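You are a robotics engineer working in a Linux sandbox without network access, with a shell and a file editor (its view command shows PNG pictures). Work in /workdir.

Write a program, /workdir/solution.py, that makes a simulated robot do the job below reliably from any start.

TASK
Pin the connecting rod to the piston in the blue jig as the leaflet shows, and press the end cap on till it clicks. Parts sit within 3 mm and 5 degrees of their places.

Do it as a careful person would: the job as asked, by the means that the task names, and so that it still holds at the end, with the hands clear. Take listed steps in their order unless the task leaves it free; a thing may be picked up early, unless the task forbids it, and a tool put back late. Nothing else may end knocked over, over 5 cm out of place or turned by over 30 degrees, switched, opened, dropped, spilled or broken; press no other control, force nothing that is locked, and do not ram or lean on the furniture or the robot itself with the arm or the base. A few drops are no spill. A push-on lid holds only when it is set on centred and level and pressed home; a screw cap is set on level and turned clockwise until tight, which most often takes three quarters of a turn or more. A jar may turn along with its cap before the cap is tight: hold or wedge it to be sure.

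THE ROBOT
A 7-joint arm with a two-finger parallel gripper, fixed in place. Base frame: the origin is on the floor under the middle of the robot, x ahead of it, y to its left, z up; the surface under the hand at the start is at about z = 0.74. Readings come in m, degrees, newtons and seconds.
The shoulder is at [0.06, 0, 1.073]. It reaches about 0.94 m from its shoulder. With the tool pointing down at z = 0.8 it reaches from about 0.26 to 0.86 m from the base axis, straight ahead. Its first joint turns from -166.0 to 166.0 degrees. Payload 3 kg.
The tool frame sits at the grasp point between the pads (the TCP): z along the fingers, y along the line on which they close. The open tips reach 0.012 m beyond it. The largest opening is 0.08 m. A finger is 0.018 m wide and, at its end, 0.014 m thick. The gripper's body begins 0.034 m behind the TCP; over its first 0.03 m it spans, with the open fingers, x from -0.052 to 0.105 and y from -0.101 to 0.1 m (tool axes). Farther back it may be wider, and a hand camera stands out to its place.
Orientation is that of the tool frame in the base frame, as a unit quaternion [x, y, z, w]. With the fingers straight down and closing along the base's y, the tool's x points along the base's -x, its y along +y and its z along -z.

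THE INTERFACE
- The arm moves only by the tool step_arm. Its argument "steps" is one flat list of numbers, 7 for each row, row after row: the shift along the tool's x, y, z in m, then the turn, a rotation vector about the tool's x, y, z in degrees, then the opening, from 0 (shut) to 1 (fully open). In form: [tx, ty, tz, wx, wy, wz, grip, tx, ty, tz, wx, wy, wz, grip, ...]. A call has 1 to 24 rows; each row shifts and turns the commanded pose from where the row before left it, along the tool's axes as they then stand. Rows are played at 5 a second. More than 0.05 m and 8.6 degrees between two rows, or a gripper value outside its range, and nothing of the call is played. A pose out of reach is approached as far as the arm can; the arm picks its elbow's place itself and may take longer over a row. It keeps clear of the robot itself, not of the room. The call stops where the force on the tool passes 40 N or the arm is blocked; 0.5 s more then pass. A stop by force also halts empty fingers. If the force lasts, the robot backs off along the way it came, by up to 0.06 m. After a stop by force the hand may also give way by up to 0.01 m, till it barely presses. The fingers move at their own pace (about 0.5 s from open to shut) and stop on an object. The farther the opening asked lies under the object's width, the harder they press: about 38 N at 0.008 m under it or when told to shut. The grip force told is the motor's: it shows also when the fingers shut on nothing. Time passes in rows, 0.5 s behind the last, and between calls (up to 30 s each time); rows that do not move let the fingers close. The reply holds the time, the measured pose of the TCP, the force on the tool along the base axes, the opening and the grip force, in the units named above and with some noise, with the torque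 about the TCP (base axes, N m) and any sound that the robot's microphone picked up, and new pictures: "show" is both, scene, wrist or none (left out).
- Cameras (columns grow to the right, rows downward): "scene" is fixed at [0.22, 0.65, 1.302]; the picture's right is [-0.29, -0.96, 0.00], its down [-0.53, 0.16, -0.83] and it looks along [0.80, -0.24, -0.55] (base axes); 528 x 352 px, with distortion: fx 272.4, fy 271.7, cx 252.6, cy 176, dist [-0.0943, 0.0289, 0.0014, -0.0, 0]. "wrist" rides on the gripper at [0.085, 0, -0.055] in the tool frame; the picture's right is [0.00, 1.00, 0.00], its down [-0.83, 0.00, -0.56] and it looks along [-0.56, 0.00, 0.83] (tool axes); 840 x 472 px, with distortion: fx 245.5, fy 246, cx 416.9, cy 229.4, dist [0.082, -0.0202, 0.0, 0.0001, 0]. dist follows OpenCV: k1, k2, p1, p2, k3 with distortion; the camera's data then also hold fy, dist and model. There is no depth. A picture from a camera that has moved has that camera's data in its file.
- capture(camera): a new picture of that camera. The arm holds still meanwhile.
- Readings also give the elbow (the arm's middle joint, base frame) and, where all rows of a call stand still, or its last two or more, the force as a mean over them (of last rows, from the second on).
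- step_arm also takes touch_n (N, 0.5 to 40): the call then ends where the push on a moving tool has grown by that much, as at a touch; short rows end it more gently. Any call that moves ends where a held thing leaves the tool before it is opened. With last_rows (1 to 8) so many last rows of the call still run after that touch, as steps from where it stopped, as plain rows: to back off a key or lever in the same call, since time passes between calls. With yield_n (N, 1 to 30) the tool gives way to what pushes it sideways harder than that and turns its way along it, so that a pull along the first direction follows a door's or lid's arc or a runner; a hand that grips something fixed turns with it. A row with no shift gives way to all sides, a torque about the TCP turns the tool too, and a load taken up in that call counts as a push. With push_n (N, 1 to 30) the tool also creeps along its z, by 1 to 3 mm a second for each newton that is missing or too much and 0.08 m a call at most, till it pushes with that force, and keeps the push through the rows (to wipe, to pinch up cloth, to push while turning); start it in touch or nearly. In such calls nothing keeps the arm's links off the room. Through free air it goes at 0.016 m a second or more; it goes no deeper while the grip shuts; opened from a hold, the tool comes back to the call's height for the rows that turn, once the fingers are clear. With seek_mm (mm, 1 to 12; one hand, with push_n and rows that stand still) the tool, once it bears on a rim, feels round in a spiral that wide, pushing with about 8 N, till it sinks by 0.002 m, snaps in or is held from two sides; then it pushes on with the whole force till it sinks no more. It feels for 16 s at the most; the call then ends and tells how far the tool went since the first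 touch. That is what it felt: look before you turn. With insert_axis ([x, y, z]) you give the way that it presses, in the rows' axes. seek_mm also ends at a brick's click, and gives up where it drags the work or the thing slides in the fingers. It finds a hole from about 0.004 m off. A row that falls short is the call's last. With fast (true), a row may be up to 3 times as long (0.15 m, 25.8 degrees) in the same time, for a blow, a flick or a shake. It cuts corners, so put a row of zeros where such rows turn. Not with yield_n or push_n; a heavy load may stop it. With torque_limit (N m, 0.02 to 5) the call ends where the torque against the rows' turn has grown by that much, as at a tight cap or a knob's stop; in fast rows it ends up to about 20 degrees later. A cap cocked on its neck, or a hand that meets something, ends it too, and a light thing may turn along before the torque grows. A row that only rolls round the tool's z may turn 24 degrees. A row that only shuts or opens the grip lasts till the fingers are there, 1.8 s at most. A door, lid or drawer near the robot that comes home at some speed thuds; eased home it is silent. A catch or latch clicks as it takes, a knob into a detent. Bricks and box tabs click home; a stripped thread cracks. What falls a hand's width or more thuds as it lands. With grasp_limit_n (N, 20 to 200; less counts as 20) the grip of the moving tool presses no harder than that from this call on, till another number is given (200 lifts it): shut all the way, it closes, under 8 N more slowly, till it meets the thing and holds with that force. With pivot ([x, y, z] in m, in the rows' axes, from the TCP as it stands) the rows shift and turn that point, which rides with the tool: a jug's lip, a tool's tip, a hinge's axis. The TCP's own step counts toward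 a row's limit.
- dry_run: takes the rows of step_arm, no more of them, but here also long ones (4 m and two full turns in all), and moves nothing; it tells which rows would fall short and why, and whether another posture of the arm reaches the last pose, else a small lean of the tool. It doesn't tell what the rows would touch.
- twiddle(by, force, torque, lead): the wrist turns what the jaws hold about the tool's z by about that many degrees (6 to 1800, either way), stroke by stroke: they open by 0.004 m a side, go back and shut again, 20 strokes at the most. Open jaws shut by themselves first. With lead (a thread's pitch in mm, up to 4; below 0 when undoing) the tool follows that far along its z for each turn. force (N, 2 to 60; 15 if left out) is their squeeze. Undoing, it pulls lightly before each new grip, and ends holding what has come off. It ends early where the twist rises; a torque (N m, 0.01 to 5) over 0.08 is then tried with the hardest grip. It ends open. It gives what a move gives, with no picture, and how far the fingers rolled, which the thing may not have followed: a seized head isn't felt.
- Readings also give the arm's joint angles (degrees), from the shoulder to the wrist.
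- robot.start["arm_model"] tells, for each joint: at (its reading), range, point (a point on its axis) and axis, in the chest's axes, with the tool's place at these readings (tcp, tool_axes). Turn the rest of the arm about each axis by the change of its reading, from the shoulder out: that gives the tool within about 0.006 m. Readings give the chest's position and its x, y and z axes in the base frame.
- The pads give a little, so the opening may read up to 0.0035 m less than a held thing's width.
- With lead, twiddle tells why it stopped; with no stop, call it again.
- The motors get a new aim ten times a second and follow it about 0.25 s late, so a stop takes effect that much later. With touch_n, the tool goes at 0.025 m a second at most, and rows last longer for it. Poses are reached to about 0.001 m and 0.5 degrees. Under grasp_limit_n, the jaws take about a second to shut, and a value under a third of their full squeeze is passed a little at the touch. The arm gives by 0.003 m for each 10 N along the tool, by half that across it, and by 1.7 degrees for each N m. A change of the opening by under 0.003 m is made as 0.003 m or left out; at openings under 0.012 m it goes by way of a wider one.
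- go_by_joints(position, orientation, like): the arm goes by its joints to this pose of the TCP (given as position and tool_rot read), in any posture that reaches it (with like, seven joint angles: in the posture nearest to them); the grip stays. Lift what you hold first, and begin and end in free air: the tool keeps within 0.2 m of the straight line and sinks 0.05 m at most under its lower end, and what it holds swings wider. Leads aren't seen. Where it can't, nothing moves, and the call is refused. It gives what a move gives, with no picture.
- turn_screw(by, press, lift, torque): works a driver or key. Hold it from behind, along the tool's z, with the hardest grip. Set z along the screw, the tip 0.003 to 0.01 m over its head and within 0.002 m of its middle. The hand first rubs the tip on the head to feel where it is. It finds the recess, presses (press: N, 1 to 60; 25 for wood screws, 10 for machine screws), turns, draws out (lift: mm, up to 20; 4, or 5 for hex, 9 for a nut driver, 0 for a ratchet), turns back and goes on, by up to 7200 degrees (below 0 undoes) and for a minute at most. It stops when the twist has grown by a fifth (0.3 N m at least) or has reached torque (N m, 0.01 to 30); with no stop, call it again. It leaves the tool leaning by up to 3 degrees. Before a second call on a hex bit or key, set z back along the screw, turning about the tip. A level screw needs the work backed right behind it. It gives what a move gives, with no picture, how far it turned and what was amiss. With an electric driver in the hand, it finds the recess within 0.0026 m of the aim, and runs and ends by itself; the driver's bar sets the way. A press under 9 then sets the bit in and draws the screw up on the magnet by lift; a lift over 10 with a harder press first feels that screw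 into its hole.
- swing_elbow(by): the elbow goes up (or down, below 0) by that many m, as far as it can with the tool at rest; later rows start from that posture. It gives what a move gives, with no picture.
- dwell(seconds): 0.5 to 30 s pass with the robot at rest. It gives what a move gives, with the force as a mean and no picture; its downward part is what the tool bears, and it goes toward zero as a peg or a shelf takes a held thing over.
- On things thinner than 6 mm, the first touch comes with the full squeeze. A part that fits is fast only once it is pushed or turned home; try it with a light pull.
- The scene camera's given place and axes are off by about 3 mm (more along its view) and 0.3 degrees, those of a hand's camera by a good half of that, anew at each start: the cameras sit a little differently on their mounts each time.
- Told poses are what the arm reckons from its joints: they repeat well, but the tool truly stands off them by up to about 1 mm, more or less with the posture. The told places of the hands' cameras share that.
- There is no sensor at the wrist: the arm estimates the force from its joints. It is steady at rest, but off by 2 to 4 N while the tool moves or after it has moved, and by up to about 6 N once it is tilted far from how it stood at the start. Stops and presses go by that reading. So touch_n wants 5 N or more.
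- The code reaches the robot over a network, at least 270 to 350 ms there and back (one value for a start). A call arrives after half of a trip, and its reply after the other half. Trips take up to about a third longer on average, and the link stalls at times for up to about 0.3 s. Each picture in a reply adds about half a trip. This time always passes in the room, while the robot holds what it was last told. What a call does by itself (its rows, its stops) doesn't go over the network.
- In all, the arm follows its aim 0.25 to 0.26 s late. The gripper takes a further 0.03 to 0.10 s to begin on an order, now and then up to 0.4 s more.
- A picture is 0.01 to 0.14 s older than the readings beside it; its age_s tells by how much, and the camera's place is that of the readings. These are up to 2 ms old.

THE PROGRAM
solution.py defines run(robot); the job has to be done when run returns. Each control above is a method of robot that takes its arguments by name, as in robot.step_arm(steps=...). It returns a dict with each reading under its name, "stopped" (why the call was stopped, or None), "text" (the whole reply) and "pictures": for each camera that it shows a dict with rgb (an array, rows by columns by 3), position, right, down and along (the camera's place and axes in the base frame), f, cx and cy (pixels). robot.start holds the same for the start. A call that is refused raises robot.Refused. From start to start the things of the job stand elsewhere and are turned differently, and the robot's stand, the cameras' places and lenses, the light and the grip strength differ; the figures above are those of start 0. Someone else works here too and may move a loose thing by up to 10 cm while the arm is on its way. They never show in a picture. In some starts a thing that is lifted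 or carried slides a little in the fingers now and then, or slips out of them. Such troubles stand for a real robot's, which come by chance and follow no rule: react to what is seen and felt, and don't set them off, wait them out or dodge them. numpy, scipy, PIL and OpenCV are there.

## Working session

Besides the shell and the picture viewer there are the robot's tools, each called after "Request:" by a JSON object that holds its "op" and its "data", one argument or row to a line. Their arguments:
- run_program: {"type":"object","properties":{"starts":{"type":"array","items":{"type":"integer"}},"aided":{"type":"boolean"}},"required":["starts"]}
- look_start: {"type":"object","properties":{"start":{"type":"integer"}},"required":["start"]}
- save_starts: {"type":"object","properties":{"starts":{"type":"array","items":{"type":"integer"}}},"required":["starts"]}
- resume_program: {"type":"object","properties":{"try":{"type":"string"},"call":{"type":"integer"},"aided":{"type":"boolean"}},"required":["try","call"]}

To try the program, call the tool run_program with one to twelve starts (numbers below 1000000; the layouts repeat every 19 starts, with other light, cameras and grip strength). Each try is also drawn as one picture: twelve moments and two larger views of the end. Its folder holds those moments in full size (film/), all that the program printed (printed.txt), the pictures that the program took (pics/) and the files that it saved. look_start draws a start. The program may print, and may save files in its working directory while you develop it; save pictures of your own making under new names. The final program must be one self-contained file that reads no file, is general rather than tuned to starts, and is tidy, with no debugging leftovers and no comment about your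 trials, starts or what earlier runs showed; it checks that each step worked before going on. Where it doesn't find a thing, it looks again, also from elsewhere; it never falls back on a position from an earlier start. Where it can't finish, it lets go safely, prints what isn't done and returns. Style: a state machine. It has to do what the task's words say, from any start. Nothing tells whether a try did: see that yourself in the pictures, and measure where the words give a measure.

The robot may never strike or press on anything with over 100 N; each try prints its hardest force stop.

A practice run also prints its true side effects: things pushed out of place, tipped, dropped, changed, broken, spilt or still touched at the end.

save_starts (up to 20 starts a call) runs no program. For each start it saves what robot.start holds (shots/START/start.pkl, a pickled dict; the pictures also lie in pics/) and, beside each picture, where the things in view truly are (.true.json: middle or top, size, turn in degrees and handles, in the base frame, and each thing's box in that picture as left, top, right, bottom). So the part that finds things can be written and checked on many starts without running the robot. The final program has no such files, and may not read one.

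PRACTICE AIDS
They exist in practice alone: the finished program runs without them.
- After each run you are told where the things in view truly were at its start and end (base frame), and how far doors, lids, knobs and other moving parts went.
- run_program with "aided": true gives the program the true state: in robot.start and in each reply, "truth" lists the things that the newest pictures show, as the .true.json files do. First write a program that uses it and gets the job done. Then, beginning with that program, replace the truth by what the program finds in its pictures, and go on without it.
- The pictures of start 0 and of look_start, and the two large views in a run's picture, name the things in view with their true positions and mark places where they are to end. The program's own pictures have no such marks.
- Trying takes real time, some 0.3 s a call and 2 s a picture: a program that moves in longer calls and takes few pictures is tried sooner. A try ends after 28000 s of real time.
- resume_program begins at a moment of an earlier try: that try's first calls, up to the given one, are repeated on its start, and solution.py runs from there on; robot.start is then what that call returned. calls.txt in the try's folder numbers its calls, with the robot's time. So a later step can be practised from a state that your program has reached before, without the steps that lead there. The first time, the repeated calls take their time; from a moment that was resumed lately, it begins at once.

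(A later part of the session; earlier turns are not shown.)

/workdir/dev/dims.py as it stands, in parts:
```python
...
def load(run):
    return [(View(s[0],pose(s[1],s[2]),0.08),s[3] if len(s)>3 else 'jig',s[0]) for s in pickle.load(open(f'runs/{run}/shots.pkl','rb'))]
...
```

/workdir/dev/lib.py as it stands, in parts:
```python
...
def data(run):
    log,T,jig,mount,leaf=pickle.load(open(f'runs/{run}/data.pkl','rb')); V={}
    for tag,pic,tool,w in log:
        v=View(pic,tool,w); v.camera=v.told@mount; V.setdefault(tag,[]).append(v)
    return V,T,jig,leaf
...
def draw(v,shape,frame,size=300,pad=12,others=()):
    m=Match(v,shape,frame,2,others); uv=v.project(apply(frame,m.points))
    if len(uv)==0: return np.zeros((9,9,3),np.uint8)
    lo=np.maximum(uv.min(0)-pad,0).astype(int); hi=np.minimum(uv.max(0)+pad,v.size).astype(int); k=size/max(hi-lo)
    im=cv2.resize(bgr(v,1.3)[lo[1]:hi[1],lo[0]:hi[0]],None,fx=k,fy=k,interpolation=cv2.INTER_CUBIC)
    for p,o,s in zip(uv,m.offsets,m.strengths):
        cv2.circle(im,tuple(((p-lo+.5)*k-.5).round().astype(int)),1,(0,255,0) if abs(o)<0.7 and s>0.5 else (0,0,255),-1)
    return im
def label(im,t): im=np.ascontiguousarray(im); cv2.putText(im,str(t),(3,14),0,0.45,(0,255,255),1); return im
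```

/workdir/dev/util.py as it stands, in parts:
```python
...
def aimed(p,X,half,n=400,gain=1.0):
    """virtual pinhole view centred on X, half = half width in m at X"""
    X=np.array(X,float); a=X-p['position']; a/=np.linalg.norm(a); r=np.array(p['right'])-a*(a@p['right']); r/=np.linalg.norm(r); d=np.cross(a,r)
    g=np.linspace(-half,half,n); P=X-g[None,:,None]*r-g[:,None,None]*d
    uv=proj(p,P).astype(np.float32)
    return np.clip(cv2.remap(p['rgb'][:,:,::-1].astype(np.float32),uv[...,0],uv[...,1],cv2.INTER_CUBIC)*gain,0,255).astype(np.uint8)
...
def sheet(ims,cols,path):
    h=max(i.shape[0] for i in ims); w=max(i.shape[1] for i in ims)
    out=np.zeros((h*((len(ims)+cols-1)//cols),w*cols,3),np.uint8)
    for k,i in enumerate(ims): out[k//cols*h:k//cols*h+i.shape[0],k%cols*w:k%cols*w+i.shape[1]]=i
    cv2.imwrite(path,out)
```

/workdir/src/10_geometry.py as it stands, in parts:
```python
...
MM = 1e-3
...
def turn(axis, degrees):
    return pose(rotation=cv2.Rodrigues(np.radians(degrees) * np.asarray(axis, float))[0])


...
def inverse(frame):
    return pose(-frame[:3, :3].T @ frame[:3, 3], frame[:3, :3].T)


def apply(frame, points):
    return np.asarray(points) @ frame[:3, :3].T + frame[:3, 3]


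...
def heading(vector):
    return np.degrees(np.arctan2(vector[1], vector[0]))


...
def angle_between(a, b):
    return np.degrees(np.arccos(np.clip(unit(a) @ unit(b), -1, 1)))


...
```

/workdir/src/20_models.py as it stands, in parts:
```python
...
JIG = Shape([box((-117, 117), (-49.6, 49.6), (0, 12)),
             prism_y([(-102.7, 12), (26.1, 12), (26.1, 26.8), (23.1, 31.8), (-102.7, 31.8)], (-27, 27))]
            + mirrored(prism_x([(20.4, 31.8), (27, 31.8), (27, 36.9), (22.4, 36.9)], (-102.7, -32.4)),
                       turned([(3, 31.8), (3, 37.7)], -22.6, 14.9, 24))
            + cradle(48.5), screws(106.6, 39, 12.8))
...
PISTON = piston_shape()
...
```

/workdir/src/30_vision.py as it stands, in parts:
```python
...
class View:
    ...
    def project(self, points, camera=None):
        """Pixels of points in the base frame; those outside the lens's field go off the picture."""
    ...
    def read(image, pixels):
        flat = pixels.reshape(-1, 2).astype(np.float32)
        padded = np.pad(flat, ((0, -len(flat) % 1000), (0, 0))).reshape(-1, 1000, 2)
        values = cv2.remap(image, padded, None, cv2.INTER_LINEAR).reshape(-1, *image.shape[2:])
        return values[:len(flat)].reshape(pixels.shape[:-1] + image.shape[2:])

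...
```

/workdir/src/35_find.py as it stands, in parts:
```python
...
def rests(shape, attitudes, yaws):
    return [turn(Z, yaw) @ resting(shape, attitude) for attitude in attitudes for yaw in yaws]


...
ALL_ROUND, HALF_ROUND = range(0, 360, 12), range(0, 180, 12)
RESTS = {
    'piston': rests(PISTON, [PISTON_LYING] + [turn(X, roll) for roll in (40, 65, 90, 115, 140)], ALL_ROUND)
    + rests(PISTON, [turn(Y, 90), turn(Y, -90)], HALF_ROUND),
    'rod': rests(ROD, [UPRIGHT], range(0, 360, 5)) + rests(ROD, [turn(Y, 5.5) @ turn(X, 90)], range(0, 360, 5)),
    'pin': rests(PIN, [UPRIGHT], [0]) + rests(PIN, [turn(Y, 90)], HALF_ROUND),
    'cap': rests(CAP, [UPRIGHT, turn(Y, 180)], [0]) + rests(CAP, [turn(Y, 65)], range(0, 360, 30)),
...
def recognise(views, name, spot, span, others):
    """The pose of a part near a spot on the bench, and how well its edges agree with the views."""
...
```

```bash
cd /workdir && cat src/40_motion.py dev/gather_job.py dev/lib.py dev/t.py
```

```text
# ---------------------------------------------------------------- moving

FULL_OPENING = 0.08
DOWN = np.diag([-1.0, 1.0, -1.0, 1.0])
CAMERA_IN_TOOL = np.array([0.085, 0.0, -0.055])


class Trouble(Exception):
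    """A step did not go as planned."""


def tool_pose(position, yaw, lean=0.0, side=0.0):
    """Fingers down, the camera looking toward yaw; a lean swings the fingers that way."""
    return pose(position) @ turn(Z, yaw) @ turn(Y, -lean) @ turn(X, side) @ DOWN


def camera_pose(eye, yaw, lean=0.0):
    return tool_pose(eye, yaw, lean) @ pose(-CAMERA_IN_TOOL)


def tool_yaw(tool):
    return heading(-(swing(tool[:3, 2], -Z) @ tool)[:3, 0])


class Arm:
    """The robot, driven by poses. It keeps track of the commanded pose, from which rows count."""

    def __init__(self, robot):
        self.robot, self.reading = robot, robot.start
        self.aim, self.opening = self.tool, min(self.width, FULL_OPENING)
        self.shoulder = np.add(robot.start['chest position'], robot.start['arm_model']['point'][1])
        self.mount = np.eye(4)
        self.heard = ''

    @property
    def tool(self):
        return pose(self.reading['position'], Rotation.from_quat(self.reading['tool_rot']).as_matrix())

    @property
    def width(self):
        return self.reading['grip_width']

    @property
    def force(self):
        return np.array(self.reading.get('mean force') or self.reading['ft_force'])

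    def wrist_turn(self, tool):
        """Degrees by which the last joint stands off the middle of its range, roughly."""
        return wrap(tool_yaw(tool) - heading(tool[:3, 3] - self.shoulder) - 45)

    def stretch(self, tool):
        """How far the wrist is from the shoulder, as a share of the arm's full reach."""
        flange = tool[:3, 3] - 0.207 * tool[:3, 2] - self.shoulder
        along = flange @ tool[:3, 2]
        return np.hypot(along, np.linalg.norm(flange - along * tool[:3, 2]) - 0.088) / 0.719

    def can_reach(self, tool):
        return 0.36 < self.stretch(tool) < 0.985 and abs(self.wrist_turn(tool)) < 168

    def between(self, start, end, step=0.04, step_degrees=7.5):
        """Poses along a straight line, turning the way that the last joint has room for."""
        leans = [rotation_vector(swing(-Z, tool[:3, 2])) for tool in (start, end)]
        yaws = [self.wrist_turn(tool) + heading(tool[:3, 3] - self.shoulder) + 45 for tool in (start, end)]
        if gap(start, end) < 0.1 and abs(wrap(yaws[1] - yaws[0])) < 12:
            yaws[1] = wrap(yaws[1], yaws[0])
        degrees = abs(yaws[1] - yaws[0]) + np.degrees(np.linalg.norm(leans[1] - leans[0]))
        count = int(np.ceil(max(gap(start, end) / step, degrees / step_degrees, 0.5)))
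        return [twist(np.r_[start[:3, 3] + t * (end - start)[:3, 3], leans[0] + t * (leans[1] - leans[0])])
                @ turn(Z, yaws[0] + t * (yaws[1] - yaws[0])) @ DOWN for t in np.arange(1, count + 1) / count]

    def rows(self, poses):
        changes = [inverse(a) @ b for a, b in zip([self.aim] + poses, poses)]
        return [float(number) for change in changes
                for number in (*change[:3, 3], *np.degrees(rotation_vector(change)), self.opening / FULL_OPENING)]

    def play(self, poses, **options):
        """Runs through the poses; tells whether the robot got to the end without a stop."""
        for first in range(0, len(poses), 24):
            chunk, start = poses[first:first + 24], self.aim
            self.reading = self.robot.step_arm(steps=self.rows(chunk), **options)
            self.heard += self.reading['text']
            self.aim = chunk[-1]
            if self.reading['stopped']:
                line = unit((chunk[-1] - start)[:3, 3])
                self.aim = moved(self.aim, line * (line @ (self.tool - self.aim)[:3, 3]))
                if 'touch_n' not in options or gap(self.aim, self.tool) > 3 * MM:
                    self.aim = self.tool
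                return False
            if gap(self.aim, self.tool) > 0.02:
                self.aim = self.tool
                return False
        return True

    def follow(self, stations, step=0.04):
        poses = []
        for station in stations:
            poses += self.between(poses[-1] if poses else self.aim, station, step)
        if not self.play(poses + poses[-1:]):
            raise Trouble(f"a move was cut short ({self.reading['stopped'] or 'out of reach'})")

    def look(self):
        picture = self.robot.capture(camera='wrist')['pictures']['wrist']
        view = View(picture, self.tool, self.width)
        view.camera = view.told @ self.mount
        return view


class Bench:
    """Where everything is known to stand, and what a move would touch."""

    def __init__(self, height):
        self.height = height
        self.places = {}
        self.facing = None

    def others(self, *skip):
        return [(SHAPES[name], place) for name, place in self.places.items() if name not in skip]

    def room(self, shape, frame, skip=()):
        """The least gap between a shape and the things on the bench; the leaflet gets a wider berth."""
        least = 0.03
        for name, place in self.places.items():
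            if name not in skip:
                relative, other = inverse(place) @ frame, SHAPES[name]
                apart = min(other.nearest(apply(relative, shape.probes)),
                            shape.nearest(apply(inverse(relative), other.probes)))
                least = min(least, apart - (6 * MM if name == 'leaflet' and apart < 0.03 else 0))
        return least

    def headroom(self, shape, frame):
        return apply(frame, shape.vertices)[:, 2].min() - self.height

    def hand_room(self, tool, opening, skip=()):
        shape = gripper_shape(round(opening / MM))
        return min(self.room(shape, tool, skip), self.headroom(shape, tool) + 3 * MM)


import pickle
def travel(arm, bench, goal):
    def clear(stations):
        poses=[]
        for s in stations: poses += arm.between(poses[-1] if poses else arm.aim, s, 0.02, 10)
        return all(bench.hand_room(p, arm.opening) > 5*MM and arm.stretch(p)<0.995 for p in poses)
    def at(t,z): return moved(t,(0,0,max(0,bench.height+z-t[2,3])))
    hub=apply(bench.facing,(-0.05,0,0.16))
    for st in ([goal],[at(arm.aim,0.12),at(goal,0.12),goal],[pose(hub,arm.aim[:3,:3]),pose(hub,goal[:3,:3]),goal]):
        if clear(st): return arm.follow(st)
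    raise Trouble('no route')
def run(robot):
    arm=Arm(robot); bench=Bench(0.74); log=[]
    def look(tag):
        r=robot.capture(camera='wrist'); pic=r['pictures']['wrist']; v=View(pic,arm.tool,arm.width); v.camera=v.told@arm.mount
        log.append((tag,pic,arm.tool,arm.width)); 
        for t in r['truth']: T[t['name']]=t
        return v
    T={}
    P=robot.start['pictures']
    rough=jig_candidates([View(P['scene']),View(P['wrist'],arm.tool,arm.width)],0.74)[0]
    def facing(j):
        return pose(j[:3,3])@turn(Z,wrap(2*(heading(j[:3,1])-heading(j[:3,3])))/2+heading(j[:3,3]))
    F=facing(rough); fy=heading(F[:3,0])
    arm.follow([camera_pose(apply(F,(-0.12,0,0.24)),fy,0)])
    v=look('jig'); jig,q=fit_jig([v],rough); F=bench.facing=facing(jig); fy=heading(F[:3,0]); bench.places['jig']=jig
    views=[v]
    for y in (-0.2,0,0.2):
        arm.follow([next(o for o in (camera_pose(apply(F,(-0.2,y,0.28)),fy,l) for l in (-15,-8,0)) if arm.stretch(o)<0.97)]); views.append(look('survey'))
    leaf,ql=find_leaflet(views,F); bench.places['leaflet']=leaf
    for y in (0.22,0,-0.22):
        opts=[camera_pose(apply(F,(x,y,0.26)),fy,0) for x in (0.02,-0.01,-0.04,-0.07,-0.1,-0.13)]
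        travel(arm,bench,next(o for o in opts if arm.stretch(o)<0.96 and bench.hand_room(o,0.08)>0.02)); views.append(look('survey'))
    leaf2,ql2=find_leaflet(views,F); bench.places['leaflet']=leaf2
    cal=[]
    for eye,yaw,lean in (((0,0.09,0.17),-85,0),((-0.14,0,0.15),0,22),((-0.03,0,0.19),0,-25),((0,-0.09,0.17),90,0)):
        opts=[camera_pose(apply(F,np.add(eye,(-b,0,0))),fy+yaw,lean*k) for b,k in ((0,1),(0.02,0.8),(0.04,0.6),(0.06,0.4),(0.08,0))]
        travel(arm,bench,next(o for o in opts if arm.stretch(o)<0.96 and bench.hand_room(o,0.08)>0.008)); cal.append(look('cal'))
    jig,arm.mount,qc=calibrate(cal+views,jig); bench.places['jig']=jig
    print('jig',round(q,2),round(qc,2),jig[:3,3].round(4),np.degrees(rotation_vector(jig)).round(2),'mount',(arm.mount[:3,3]*1e3).round(2))
    for l,qq in((leaf,ql),(leaf2,ql2)): print('leaf',round(qq,2),apply(l,(0.094,0,0)).round(3),round(heading(l[:3,0])-90,1))
    for n,s in (('piston','piston'),('rod','connecting rod'),('pin','piston pin'),('cap','end cap')):
        if s in T: bench.places[n]=pose(T[s]['centre'])@turn(Z,T[s]['yaw']+180)@shift_mm(-40 if n=='rod' else 0)
    for n,s in (('piston','piston'),('rod','connecting rod'),('pin','piston pin'),('cap','end cap')):
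        c=np.array(T[s]['centre']); az=heading(c-arm.shoulder)
        for side in (-1,1):
            opts=[camera_pose(pose(c)[:3,3]+apply(turn(Z,az+dy),(-back,side*0.035,0.125)),az+dy,lean) for back,lean in((0.05,0),(0.08,0),(0.11,10)) for dy in (0,30,-30,60,-60)]
            g=next(o for o in opts if arm.can_reach(o) and bench.hand_room(o,0.08)>8*MM)
            travel(arm,bench,g); look(n)
    pickle.dump((log,T,jig,arm.mount,leaf2),open('data.pkl','wb'))
import sys,glob,pickle,time; sys.path.insert(0,'dev')
from util import sheet
for _f in sorted(glob.glob('src/[1-4]*.py')): exec(compile(open(_f).read(),_f,'exec'))
np.set_printoptions(suppress=True,precision=4,linewidth=200)
def data(run):
    log,T,jig,mount,leaf=pickle.load(open(f'runs/{run}/data.pkl','rb')); V={}
    for tag,pic,tool,w in log:
        v=View(pic,tool,w); v.camera=v.told@mount; V.setdefault(tag,[]).append(v)
    return V,T,jig,leaf
def bgr(v,g=1.2): return np.clip(v.rgb[:,:,::-1]*g,0,255).astype(np.uint8)
def draw(v,shape,frame,size=300,pad=12,others=()):
    m=Match(v,shape,frame,2,others); uv=v.project(apply(frame,m.points))
    if len(uv)==0: return np.zeros((9,9,3),np.uint8)
    lo=np.maximum(uv.min(0)-pad,0).astype(int); hi=np.minimum(uv.max(0)+pad,v.size).astype(int); k=size/max(hi-lo)
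    im=cv2.resize(bgr(v,1.3)[lo[1]:hi[1],lo[0]:hi[0]],None,fx=k,fy=k,interpolation=cv2.INTER_CUBIC)
    for p,o,s in zip(uv,m.offsets,m.strengths):
        cv2.circle(im,tuple(((p-lo+.5)*k-.5).round().astype(int)),1,(0,255,0) if abs(o)<0.7 and s>0.5 else (0,0,255),-1)
    return im
def label(im,t): im=np.ascontiguousarray(im); cv2.putText(im,str(t),(3,14),0,0.45,(0,255,255),1); return im
exec(open('dev/lib.py').read())
NM=dict(piston='piston',rod='connecting rod',pin='piston pin',cap='end cap')
ims=[]
for run in ['007_start0']+[f'008_start{i}' for i in (1,2,6,8,9,10,12,15)]:
    V,T,jig,leaf=data(run); b=Bench(0.74); b.places['jig']=jig
    sv=V['survey']+V['jig']
    F=pose(jig[:3,3])@turn(Z,heading(jig[:3,0])-90)
    n1,q1=fit(sv,NEST,jig@shift_mm(229),RESTING,(8,5,3,2)); n2,q2=fit(sv,SOCKET,jig@shift_mm(-197.7,35.2),RESTING,(8,5,3,2))
    b.places['nest']=n1; b.places['socket']=n2; b.places['leaflet'],ql=find_leaflet(sv,F)
    print(run,(inverse(jig)@n1)[:2,3],round(q1,2),(inverse(jig)@n2)[:2,3],round(q2,2),apply(b.places['leaflet'],(0.094,0,0))[:2],round(heading(b.places['leaflet'][:3,0])-90),round(ql,2))
    for n in ('piston','rod','cap','pin'):
        t0=time.time(); sp=spots(sv,n,b,(F,0.36,0.5)); t1=time.time()
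        R=[recognise(sv,n,s,0.015 if n in('piston','rod') else 0.006,b.others(n)) for s in sp[:2]]; t2=time.time()
        f,q=R[0]; b.places[n]=f; c=apply(f,(SHAPES[n].low+SHAPES[n].high)/2)
        f2,qc=recognise(V[n],n,pose(f[:3,3])[:3,3]*[1,1,0]+[0,0,.74],0.012,b.others(n)); c2=apply(f2,(SHAPES[n].low+SHAPES[n].high)/2) if qc else c
        print('  ',n,len(sp),[round(float(r[1]),2) for r in R],((c-T[NM[n]]['centre'])*1e3).round(0),round(angle_between(f[:3,2],Z)),'| close',round(qc,2),((c2-T[NM[n]]['centre'])*1e3).round(1),*([round(angle_between(f2[:3,2],Z),1),round(wrap(heading(f2[:3,0])+180-T[NM[n]]['yaw']),1) if n in('piston','rod') else ''] if qc else []),'t',round(t1-t0,1),round(t2-t1,1))
```

View /workdir/start0/pics/000_wrist.png

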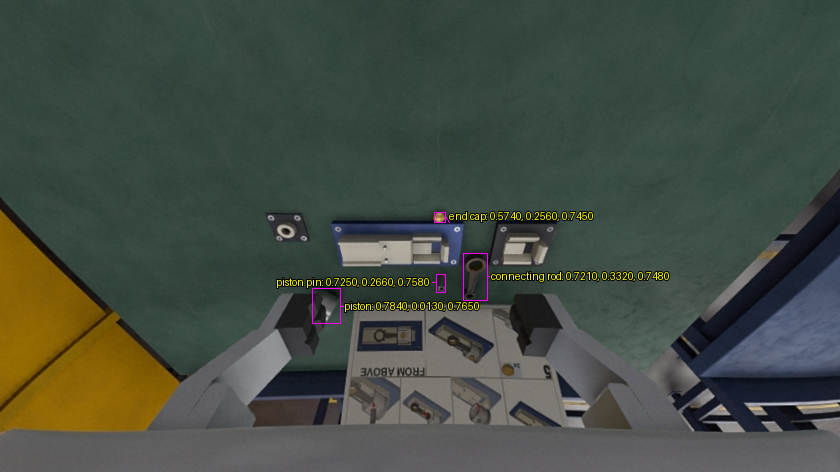

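```bash
cd /workdir && cat dev/util.py; ls runs/003_start0 runs/003_start0/pics runs/008_start12 runs/008_start12/pics | head -100; cat runs/008_start12/printed.txt | head -30; ls pics
```

```text
import numpy as np, cv2, pickle
def Kd(p): return np.array([[p['f'],0,p['cx']],[0,p['fy'],p['cy']],[0,0,1.]]), np.array(p['dist'],float)
def axes(p):
    A=np.array([p['right'],p['down'],p['along']],float); U,_,V=np.linalg.svd(A); return U@V
def proj(p,X):
    X=np.asarray(X,float); q=(X-p['position'])@axes(p).T
    x=q[...,0]/q[...,2]; y=q[...,1]/q[...,2]; k1,k2,p1,p2,k3=p['dist']; r=x*x+y*y; g=1+k1*r+k2*r*r+k3*r**3
    return np.stack([p['f']*(x*g+2*p1*x*y+p2*(r+2*x*x))+p['cx'], p['fy']*(y*g+p1*(r+2*y*y)+2*p2*x*y)+p['cy']],-1)
def ray(p,uv):
    K,d=Kd(p); n=cv2.undistortPointsIter(np.asarray(uv,float).reshape(-1,1,2),K,d,None,None,(3,50,1e-9)).reshape(-1,2)
    v=np.c_[n,np.ones(len(n))]@axes(p); return v/np.linalg.norm(v,axis=1,keepdims=True)
def aimed(p,X,half,n=400,gain=1.0):
    """virtual pinhole view centred on X, half = half width in m at X"""
    X=np.array(X,float); a=X-p['position']; a/=np.linalg.norm(a); r=np.array(p['right'])-a*(a@p['right']); r/=np.linalg.norm(r); d=np.cross(a,r)
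    g=np.linspace(-half,half,n); P=X-g[None,:,None]*r-g[:,None,None]*d
    uv=proj(p,P).astype(np.float32)
    return np.clip(cv2.remap(p['rgb'][:,:,::-1].astype(np.float32),uv[...,0],uv[...,1],cv2.INTER_CUBIC)*gain,0,255).astype(np.uint8)
def ortho(p,c,yaw,hx,hy,res):
    ex=np.array([np.cos(yaw),np.sin(yaw),0]); ey=np.array([-np.sin(yaw),np.cos(yaw),0])
    gx=np.arange(-hx,hx,res); gy=np.arange(hy,-hy,-res)
    P=np.array(c)+gx[None,:,None]*ex+gy[:,None,None]*ey
    uv=proj(p,P).astype(np.float32)
    return cv2.remap(np.ascontiguousarray(p['rgb'][:,:,::-1]),uv[...,0],uv[...,1],cv2.INTER_CUBIC)
def sheet(ims,cols,path):
    h=max(i.shape[0] for i in ims); w=max(i.shape[1] for i in ims)
    out=np.zeros((h*((len(ims)+cols-1)//cols),w*cols,3),np.uint8)
    for k,i in enumerate(ims): out[k//cols*h:k//cols*h+i.shape[0],k%cols*w:k%cols*w+i.shape[1]]=i
    cv2.imwrite(path,out)
runs/003_start0:
calls.txt
film
film.png
pics
printed.txt
shots.pkl
solution.py

runs/003_start0/pics:
000_scene.json
000_scene.png
000_wrist.json
000_wrist.png
005_wrist.json
005_wrist.png
009_wrist.json
009_wrist.png
014_wrist.json
014_wrist.png
019_wrist.json
019_wrist.png
024_wrist.json
024_wrist.png
029_wrist.json
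029_wrist.png
035_wrist.json
035_wrist.png
040_wrist.json
040_wrist.png

runs/008_start12:
calls.txt
data.pkl
film
film.png
pics
printed.txt
solution.py

runs/008_start12/pics:
000_scene.json
000_scene.png
000_wrist.json
000_wrist.png
002_wrist.json
002_wrist.png
005_wrist.json
005_wrist.png
007_wrist.json
007_wrist.png
010_wrist.json
010_wrist.png
012_wrist.json
012_wrist.png
015_wrist.json
015_wrist.png
017_wrist.json
017_wrist.png
020_wrist.json
020_wrist.png
022_wrist.json
022_wrist.png
025_wrist.json
025_wrist.png
028_wrist.json
028_wrist.png
030_wrist.json
030_wrist.png
033_wrist.json
033_wrist.png
035_wrist.json
035_wrist.png
038_wrist.json
038_wrist.png
040_wrist.json
040_wrist.png
043_wrist.json
043_wrist.png
045_wrist.json
045_wrist.png
047_wrist.json
047_wrist.png
jig 0.68 0.77 [0.5851 0.1318 0.7402] [-0.14 -0.13 89.98] mount [ 1.7   1.28 -1.62]
leaf 0.57 [0.891 0.138 0.74 ] -113.8
leaf 0.78 [0.914 0.105 0.74 ] -87.8
a.png
b.png
scenes.png
wrists.png
```

```bash
cd /workdir && cat > dev/x.py <<'E'
exec(open('dev/lib.py').read())
import os
ims=[]
for run in ['003_start0']:
    for f in sorted(glob.glob(f'runs/{run}/pics/*_wrist.png'))[1:]:
        ims.append(label(cv2.resize(cv2.imread(f),None,fx=.55,fy=.55),f[-13:]))
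sheet(ims,3,'pics/a.png')
E
python dev/x.py; ls runs/002_start0/pics
```

```text
000_scene.json
000_scene.png
000_wrist.json
000_wrist.png
002_wrist.json
002_wrist.png
005_wrist.json
005_wrist.png
007_wrist.json
007_wrist.png
010_wrist.json
010_wrist.png
012_wrist.json
012_wrist.png
018_wrist.json
018_wrist.png
023_wrist.json
023_wrist.png
028_wrist.json
028_wrist.png
033_wrist.json
033_wrist.png
038_wrist.json
038_wrist.png
043_wrist.json
043_wrist.png
048_wrist.json
048_wrist.png
```

View /workdir/pics/a.png

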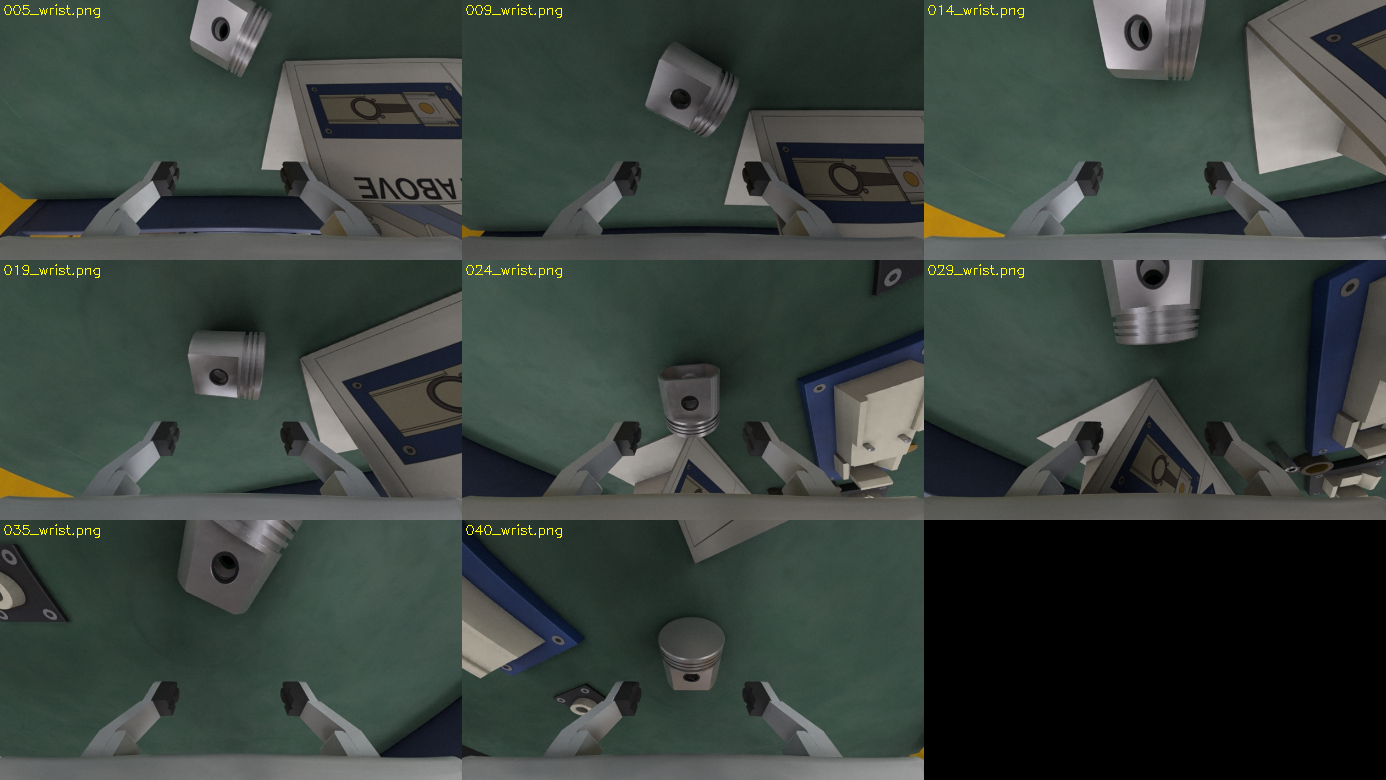

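```bash
cd /workdir && cat > dev/x.py <<'E'
exec(open('dev/lib.py').read())
import os
ims=[]
for run in ['002_start0']:
    for f in sorted(glob.glob(f'runs/{run}/pics/*_wrist.png'))[1:]:
        ims.append(label(cv2.resize(cv2.imread(f)[::-1,::-1],None,fx=.45,fy=.45),f[-13:]))
sheet(ims,4,'pics/a.png')
E
python dev/x.py
```

```text
(no output)
```

View /workdir/pics/a.png

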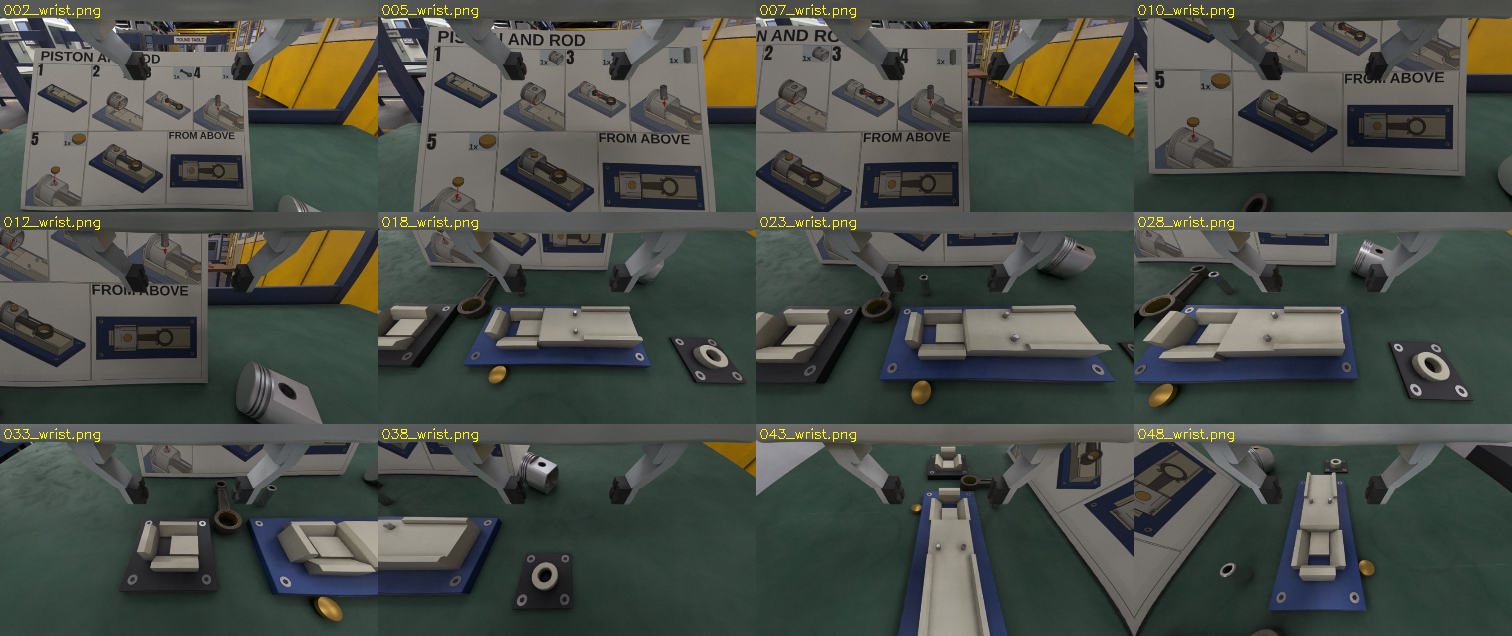

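```bash
cd /workdir && cat > dev/x.py <<'E'
exec(open('dev/lib.py').read())
from util import aimed
ims=[]
for run in ['007_start0']+[f'008_start{i}' for i in (1,2,6,8,9,10,12,15)]:
    log,T,jig,mount,leaf=pickle.load(open(f'runs/{run}/data.pkl','rb'))
    print(run,T['piston'])
    for tag,pic,tool,w in log:
        if tag=='piston': ims.append(label(aimed(pic,T['piston']['centre'],0.05,250,1.3),run))
sheet(ims,6,'pics/a.png')
E
python dev/x.py
```

```text
007_start0 {'name': 'piston', 'centre': [0.784, 0.013, 0.765], 'size': [0.052, 0.054, 0.054], 'yaw': -116.0, 'tilt': 170, 'foot_top_z': [0.734, 0.796]}
008_start1 {'name': 'piston', 'centre': [-0.042, 0.58, 0.765], 'size': [0.052, 0.054, 0.054], 'yaw': 36.0, 'tilt': 10, 'foot_top_z': [0.734, 0.796]}
008_start2 {'name': 'piston', 'centre': [0.739, 0.503, 0.765], 'size': [0.052, 0.054, 0.054], 'yaw': -24.0, 'tilt': 10, 'foot_top_z': [0.734, 0.796]}
008_start6 {'name': 'piston', 'centre': [0.709, 0.147, 0.765], 'size': [0.052, 0.054, 0.054], 'yaw': 4.0, 'tilt': 10, 'foot_top_z': [0.734, 0.796]}
008_start8 {'name': 'piston', 'centre': [0.781, 0.096, 0.765], 'size': [0.052, 0.054, 0.054], 'yaw': 49.0, 'tilt': 10, 'foot_top_z': [0.734, 0.796]}
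008_start9 {'name': 'piston', 'centre': [0.53, 0.153, 0.765], 'size': [0.052, 0.054, 0.054], 'yaw': 68.0, 'tilt': 10, 'foot_top_z': [0.734, 0.796]}
008_start10 {'name': 'piston', 'centre': [0.022, 0.792, 0.767], 'size': [0.052, 0.054, 0.054], 'yaw': 75.0, 'tilt': 141, 'foot_top_z': [0.729, 0.805]}
008_start12 {'name': 'piston', 'centre': [0.514, 0.133, 0.772], 'size': [0.052, 0.054, 0.054], 'yaw': -23.0, 'tilt': 25, 'foot_top_z': [0.732, 0.812]}
008_start15 {'name': 'piston', 'centre': [0.595, 0.357, 0.765], 'size': [0.052, 0.054, 0.054], 'yaw': 179.0, 'tilt': 10, 'foot_top_z': [0.734, 0.796]}
```

View /workdir/pics/a.png

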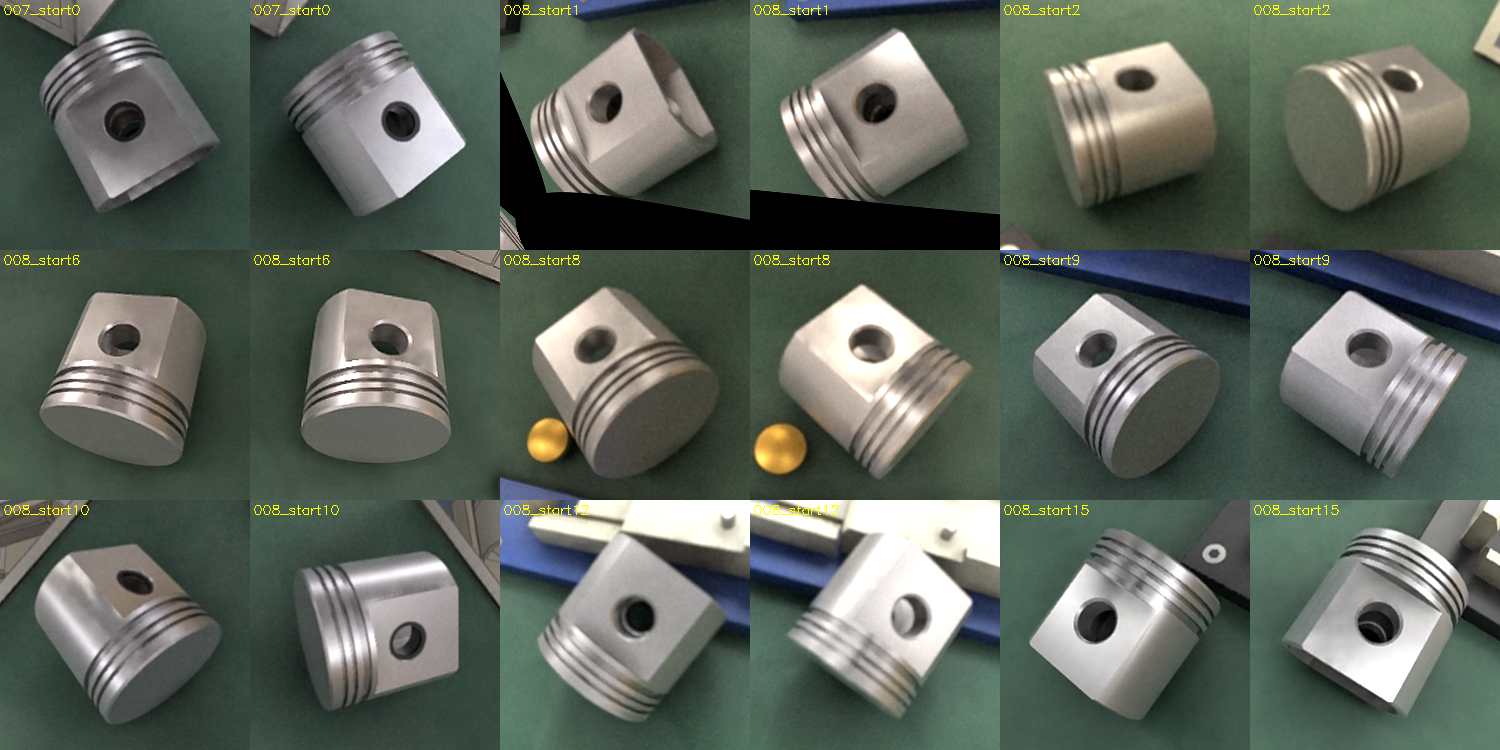

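```bash
cd /workdir && cat > dev/x.py <<'E'
exec(open('dev/lib.py').read())
RESTS['piston']+=rests(PISTON,[turn(Y,p) for p in (-28,10,25)],ALL_ROUND)
ims=[]
for run in ['007_start0']+[f'008_start{i}' for i in (1,2,6,8,9,10,12,15)]:
    V,T,jig,leaf=data(run)
    c=np.array(T['piston']['centre']); c[2]=.74
    f,q=recognise(V['piston'],'piston',c,0.015,[(JIG,jig)])
    print(run,round(q,2),apply(f,(0.004,0,0))-T['piston']['centre'],angle_between(f[:3,2],Z))
    for v in V['piston']+V['survey']:
        e=apply(inverse(f),v.eye); s=np.sign(e[2]); e=e-(0,0,s*0.021); th=angle_between(e,s*Z)
        if np.linalg.norm(e)>0.2: continue
        a=np.radians(heading(-e)+np.linspace(-50,50,11)); d=np.arange(-1,9,0.5)
        P=np.array([[(7.2*np.cos(x),7.2*np.sin(x),s*(21.1-k)) for x in a] for k in d])*MM
        g=v.read(v.rgb.mean(2),v.project(apply(f,P))).mean(1)
        print('   ',round(th),round(np.linalg.norm(e),3),g.round().astype(int))
        ims.append(label(draw(v,PISTON,f,240),run))
sheet(ims,6,'pics/a.png')
E
python dev/x.py
```

```text
007_start0 0.7 [0.0013 0.0002 0.0016] 9.869949563143425
    17 0.12 [83 84 84 85 85 84 80 72 61 48 37 29 23 21 20 20 20 20 20 21]
    27 0.122 [135 120 104  90  77  66  57  47  38  33  29  28  29  29  29  30  30  30  31  31]
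008_start1 0.61 [ 0.0003  0.0002 -0.0001] 10.489482106351213
    38 0.157 [136 132 126 119 110  98  85  73  65  62  61  59  57  57  57  56  55  56  56  56]
    19 0.119 [106 101  95  88  81  75  69  64  59  55  52  49  48  47  46  45  44  43  42  41]
008_start2 0.6 [0.0005 0.0006 0.0001] 9.80049748708013
    52 0.157 [160 146 129 111  91  72  57  48  44  43  42  42  41  40  40  39  39  39  41  44]
    57 0.159 [150 151 137 113  84  61  49  45  43  42  41  40  39  40  42  46  51  57  65  73]
008_start6 0.82 [ 0.0002 -0.0008 -0.0005] 9.524073685010341
    40 0.125 [127 121  95  60  46  45  48  50  49  49  48  48  48  47  46  45  43  43  42  42]
    41 0.126 [146 136 105  69  54  52  54  54  54  54  53  53  52  52  51  50  48  47  46  46]
008_start8 0.7 [-0.0008 -0.0008 -0.0001] 9.526734703973862
    42 0.123 [108  99  87  71  60  54  52  50  48  47  45  44  42  41  40  39  39  39  38  38]
    34 0.12 [130 116 102  89  76  68  63  61  61  60  60  59  59  58  58  57  57  57  57  58]
008_start9 0.58 [-0.0012 -0.0016 -0.001 ] 9.672085102631467
    42 0.125 [130 114  84  59  51  48  48  47  46  46  46  45  45  45  44  44  44  44  45  45]
    33 0.121 [115 103  89  76  66  58  54  51  50  49  48  47  47  47  46  45  45  45  45  45]
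008_start10 0.69 [-0.0005 -0.0004 -0.0004] 140.82868778470456
    56 0.129 [101  96  79  54  34  23  19  22  23  23  23  24  24  25  26  29  32  38  44  51]
    34 0.124 [91 73 58 48 42 36 28 22 21 24 27 29 31 33 34 35 36 37 37 38]
008_start12 0.46 [ 0.0001 -0.0008  0.0008] 13.798876280767832
    31 0.121 [136 136 135 135 135 135 134 134 134 133 132 132 132 132 132 132 131 131 131 131]
    17 0.12 [173 171 169 167 165 164 162 160 159 159 159 160 161 163 164 166 168 171 173 175]
008_start15 0.54 [-0.0041 -0.0005 -0.0006] 9.422042672159444
    29 0.118 [158 150 141 127 112  98  88  80  73  68  63  61  58  56  55  54  52  51  50  49]
    16 0.114 [45 45 45 45 45 44 45 45 45 43 40 35 28 23 19 16 15 15 15 16]
```

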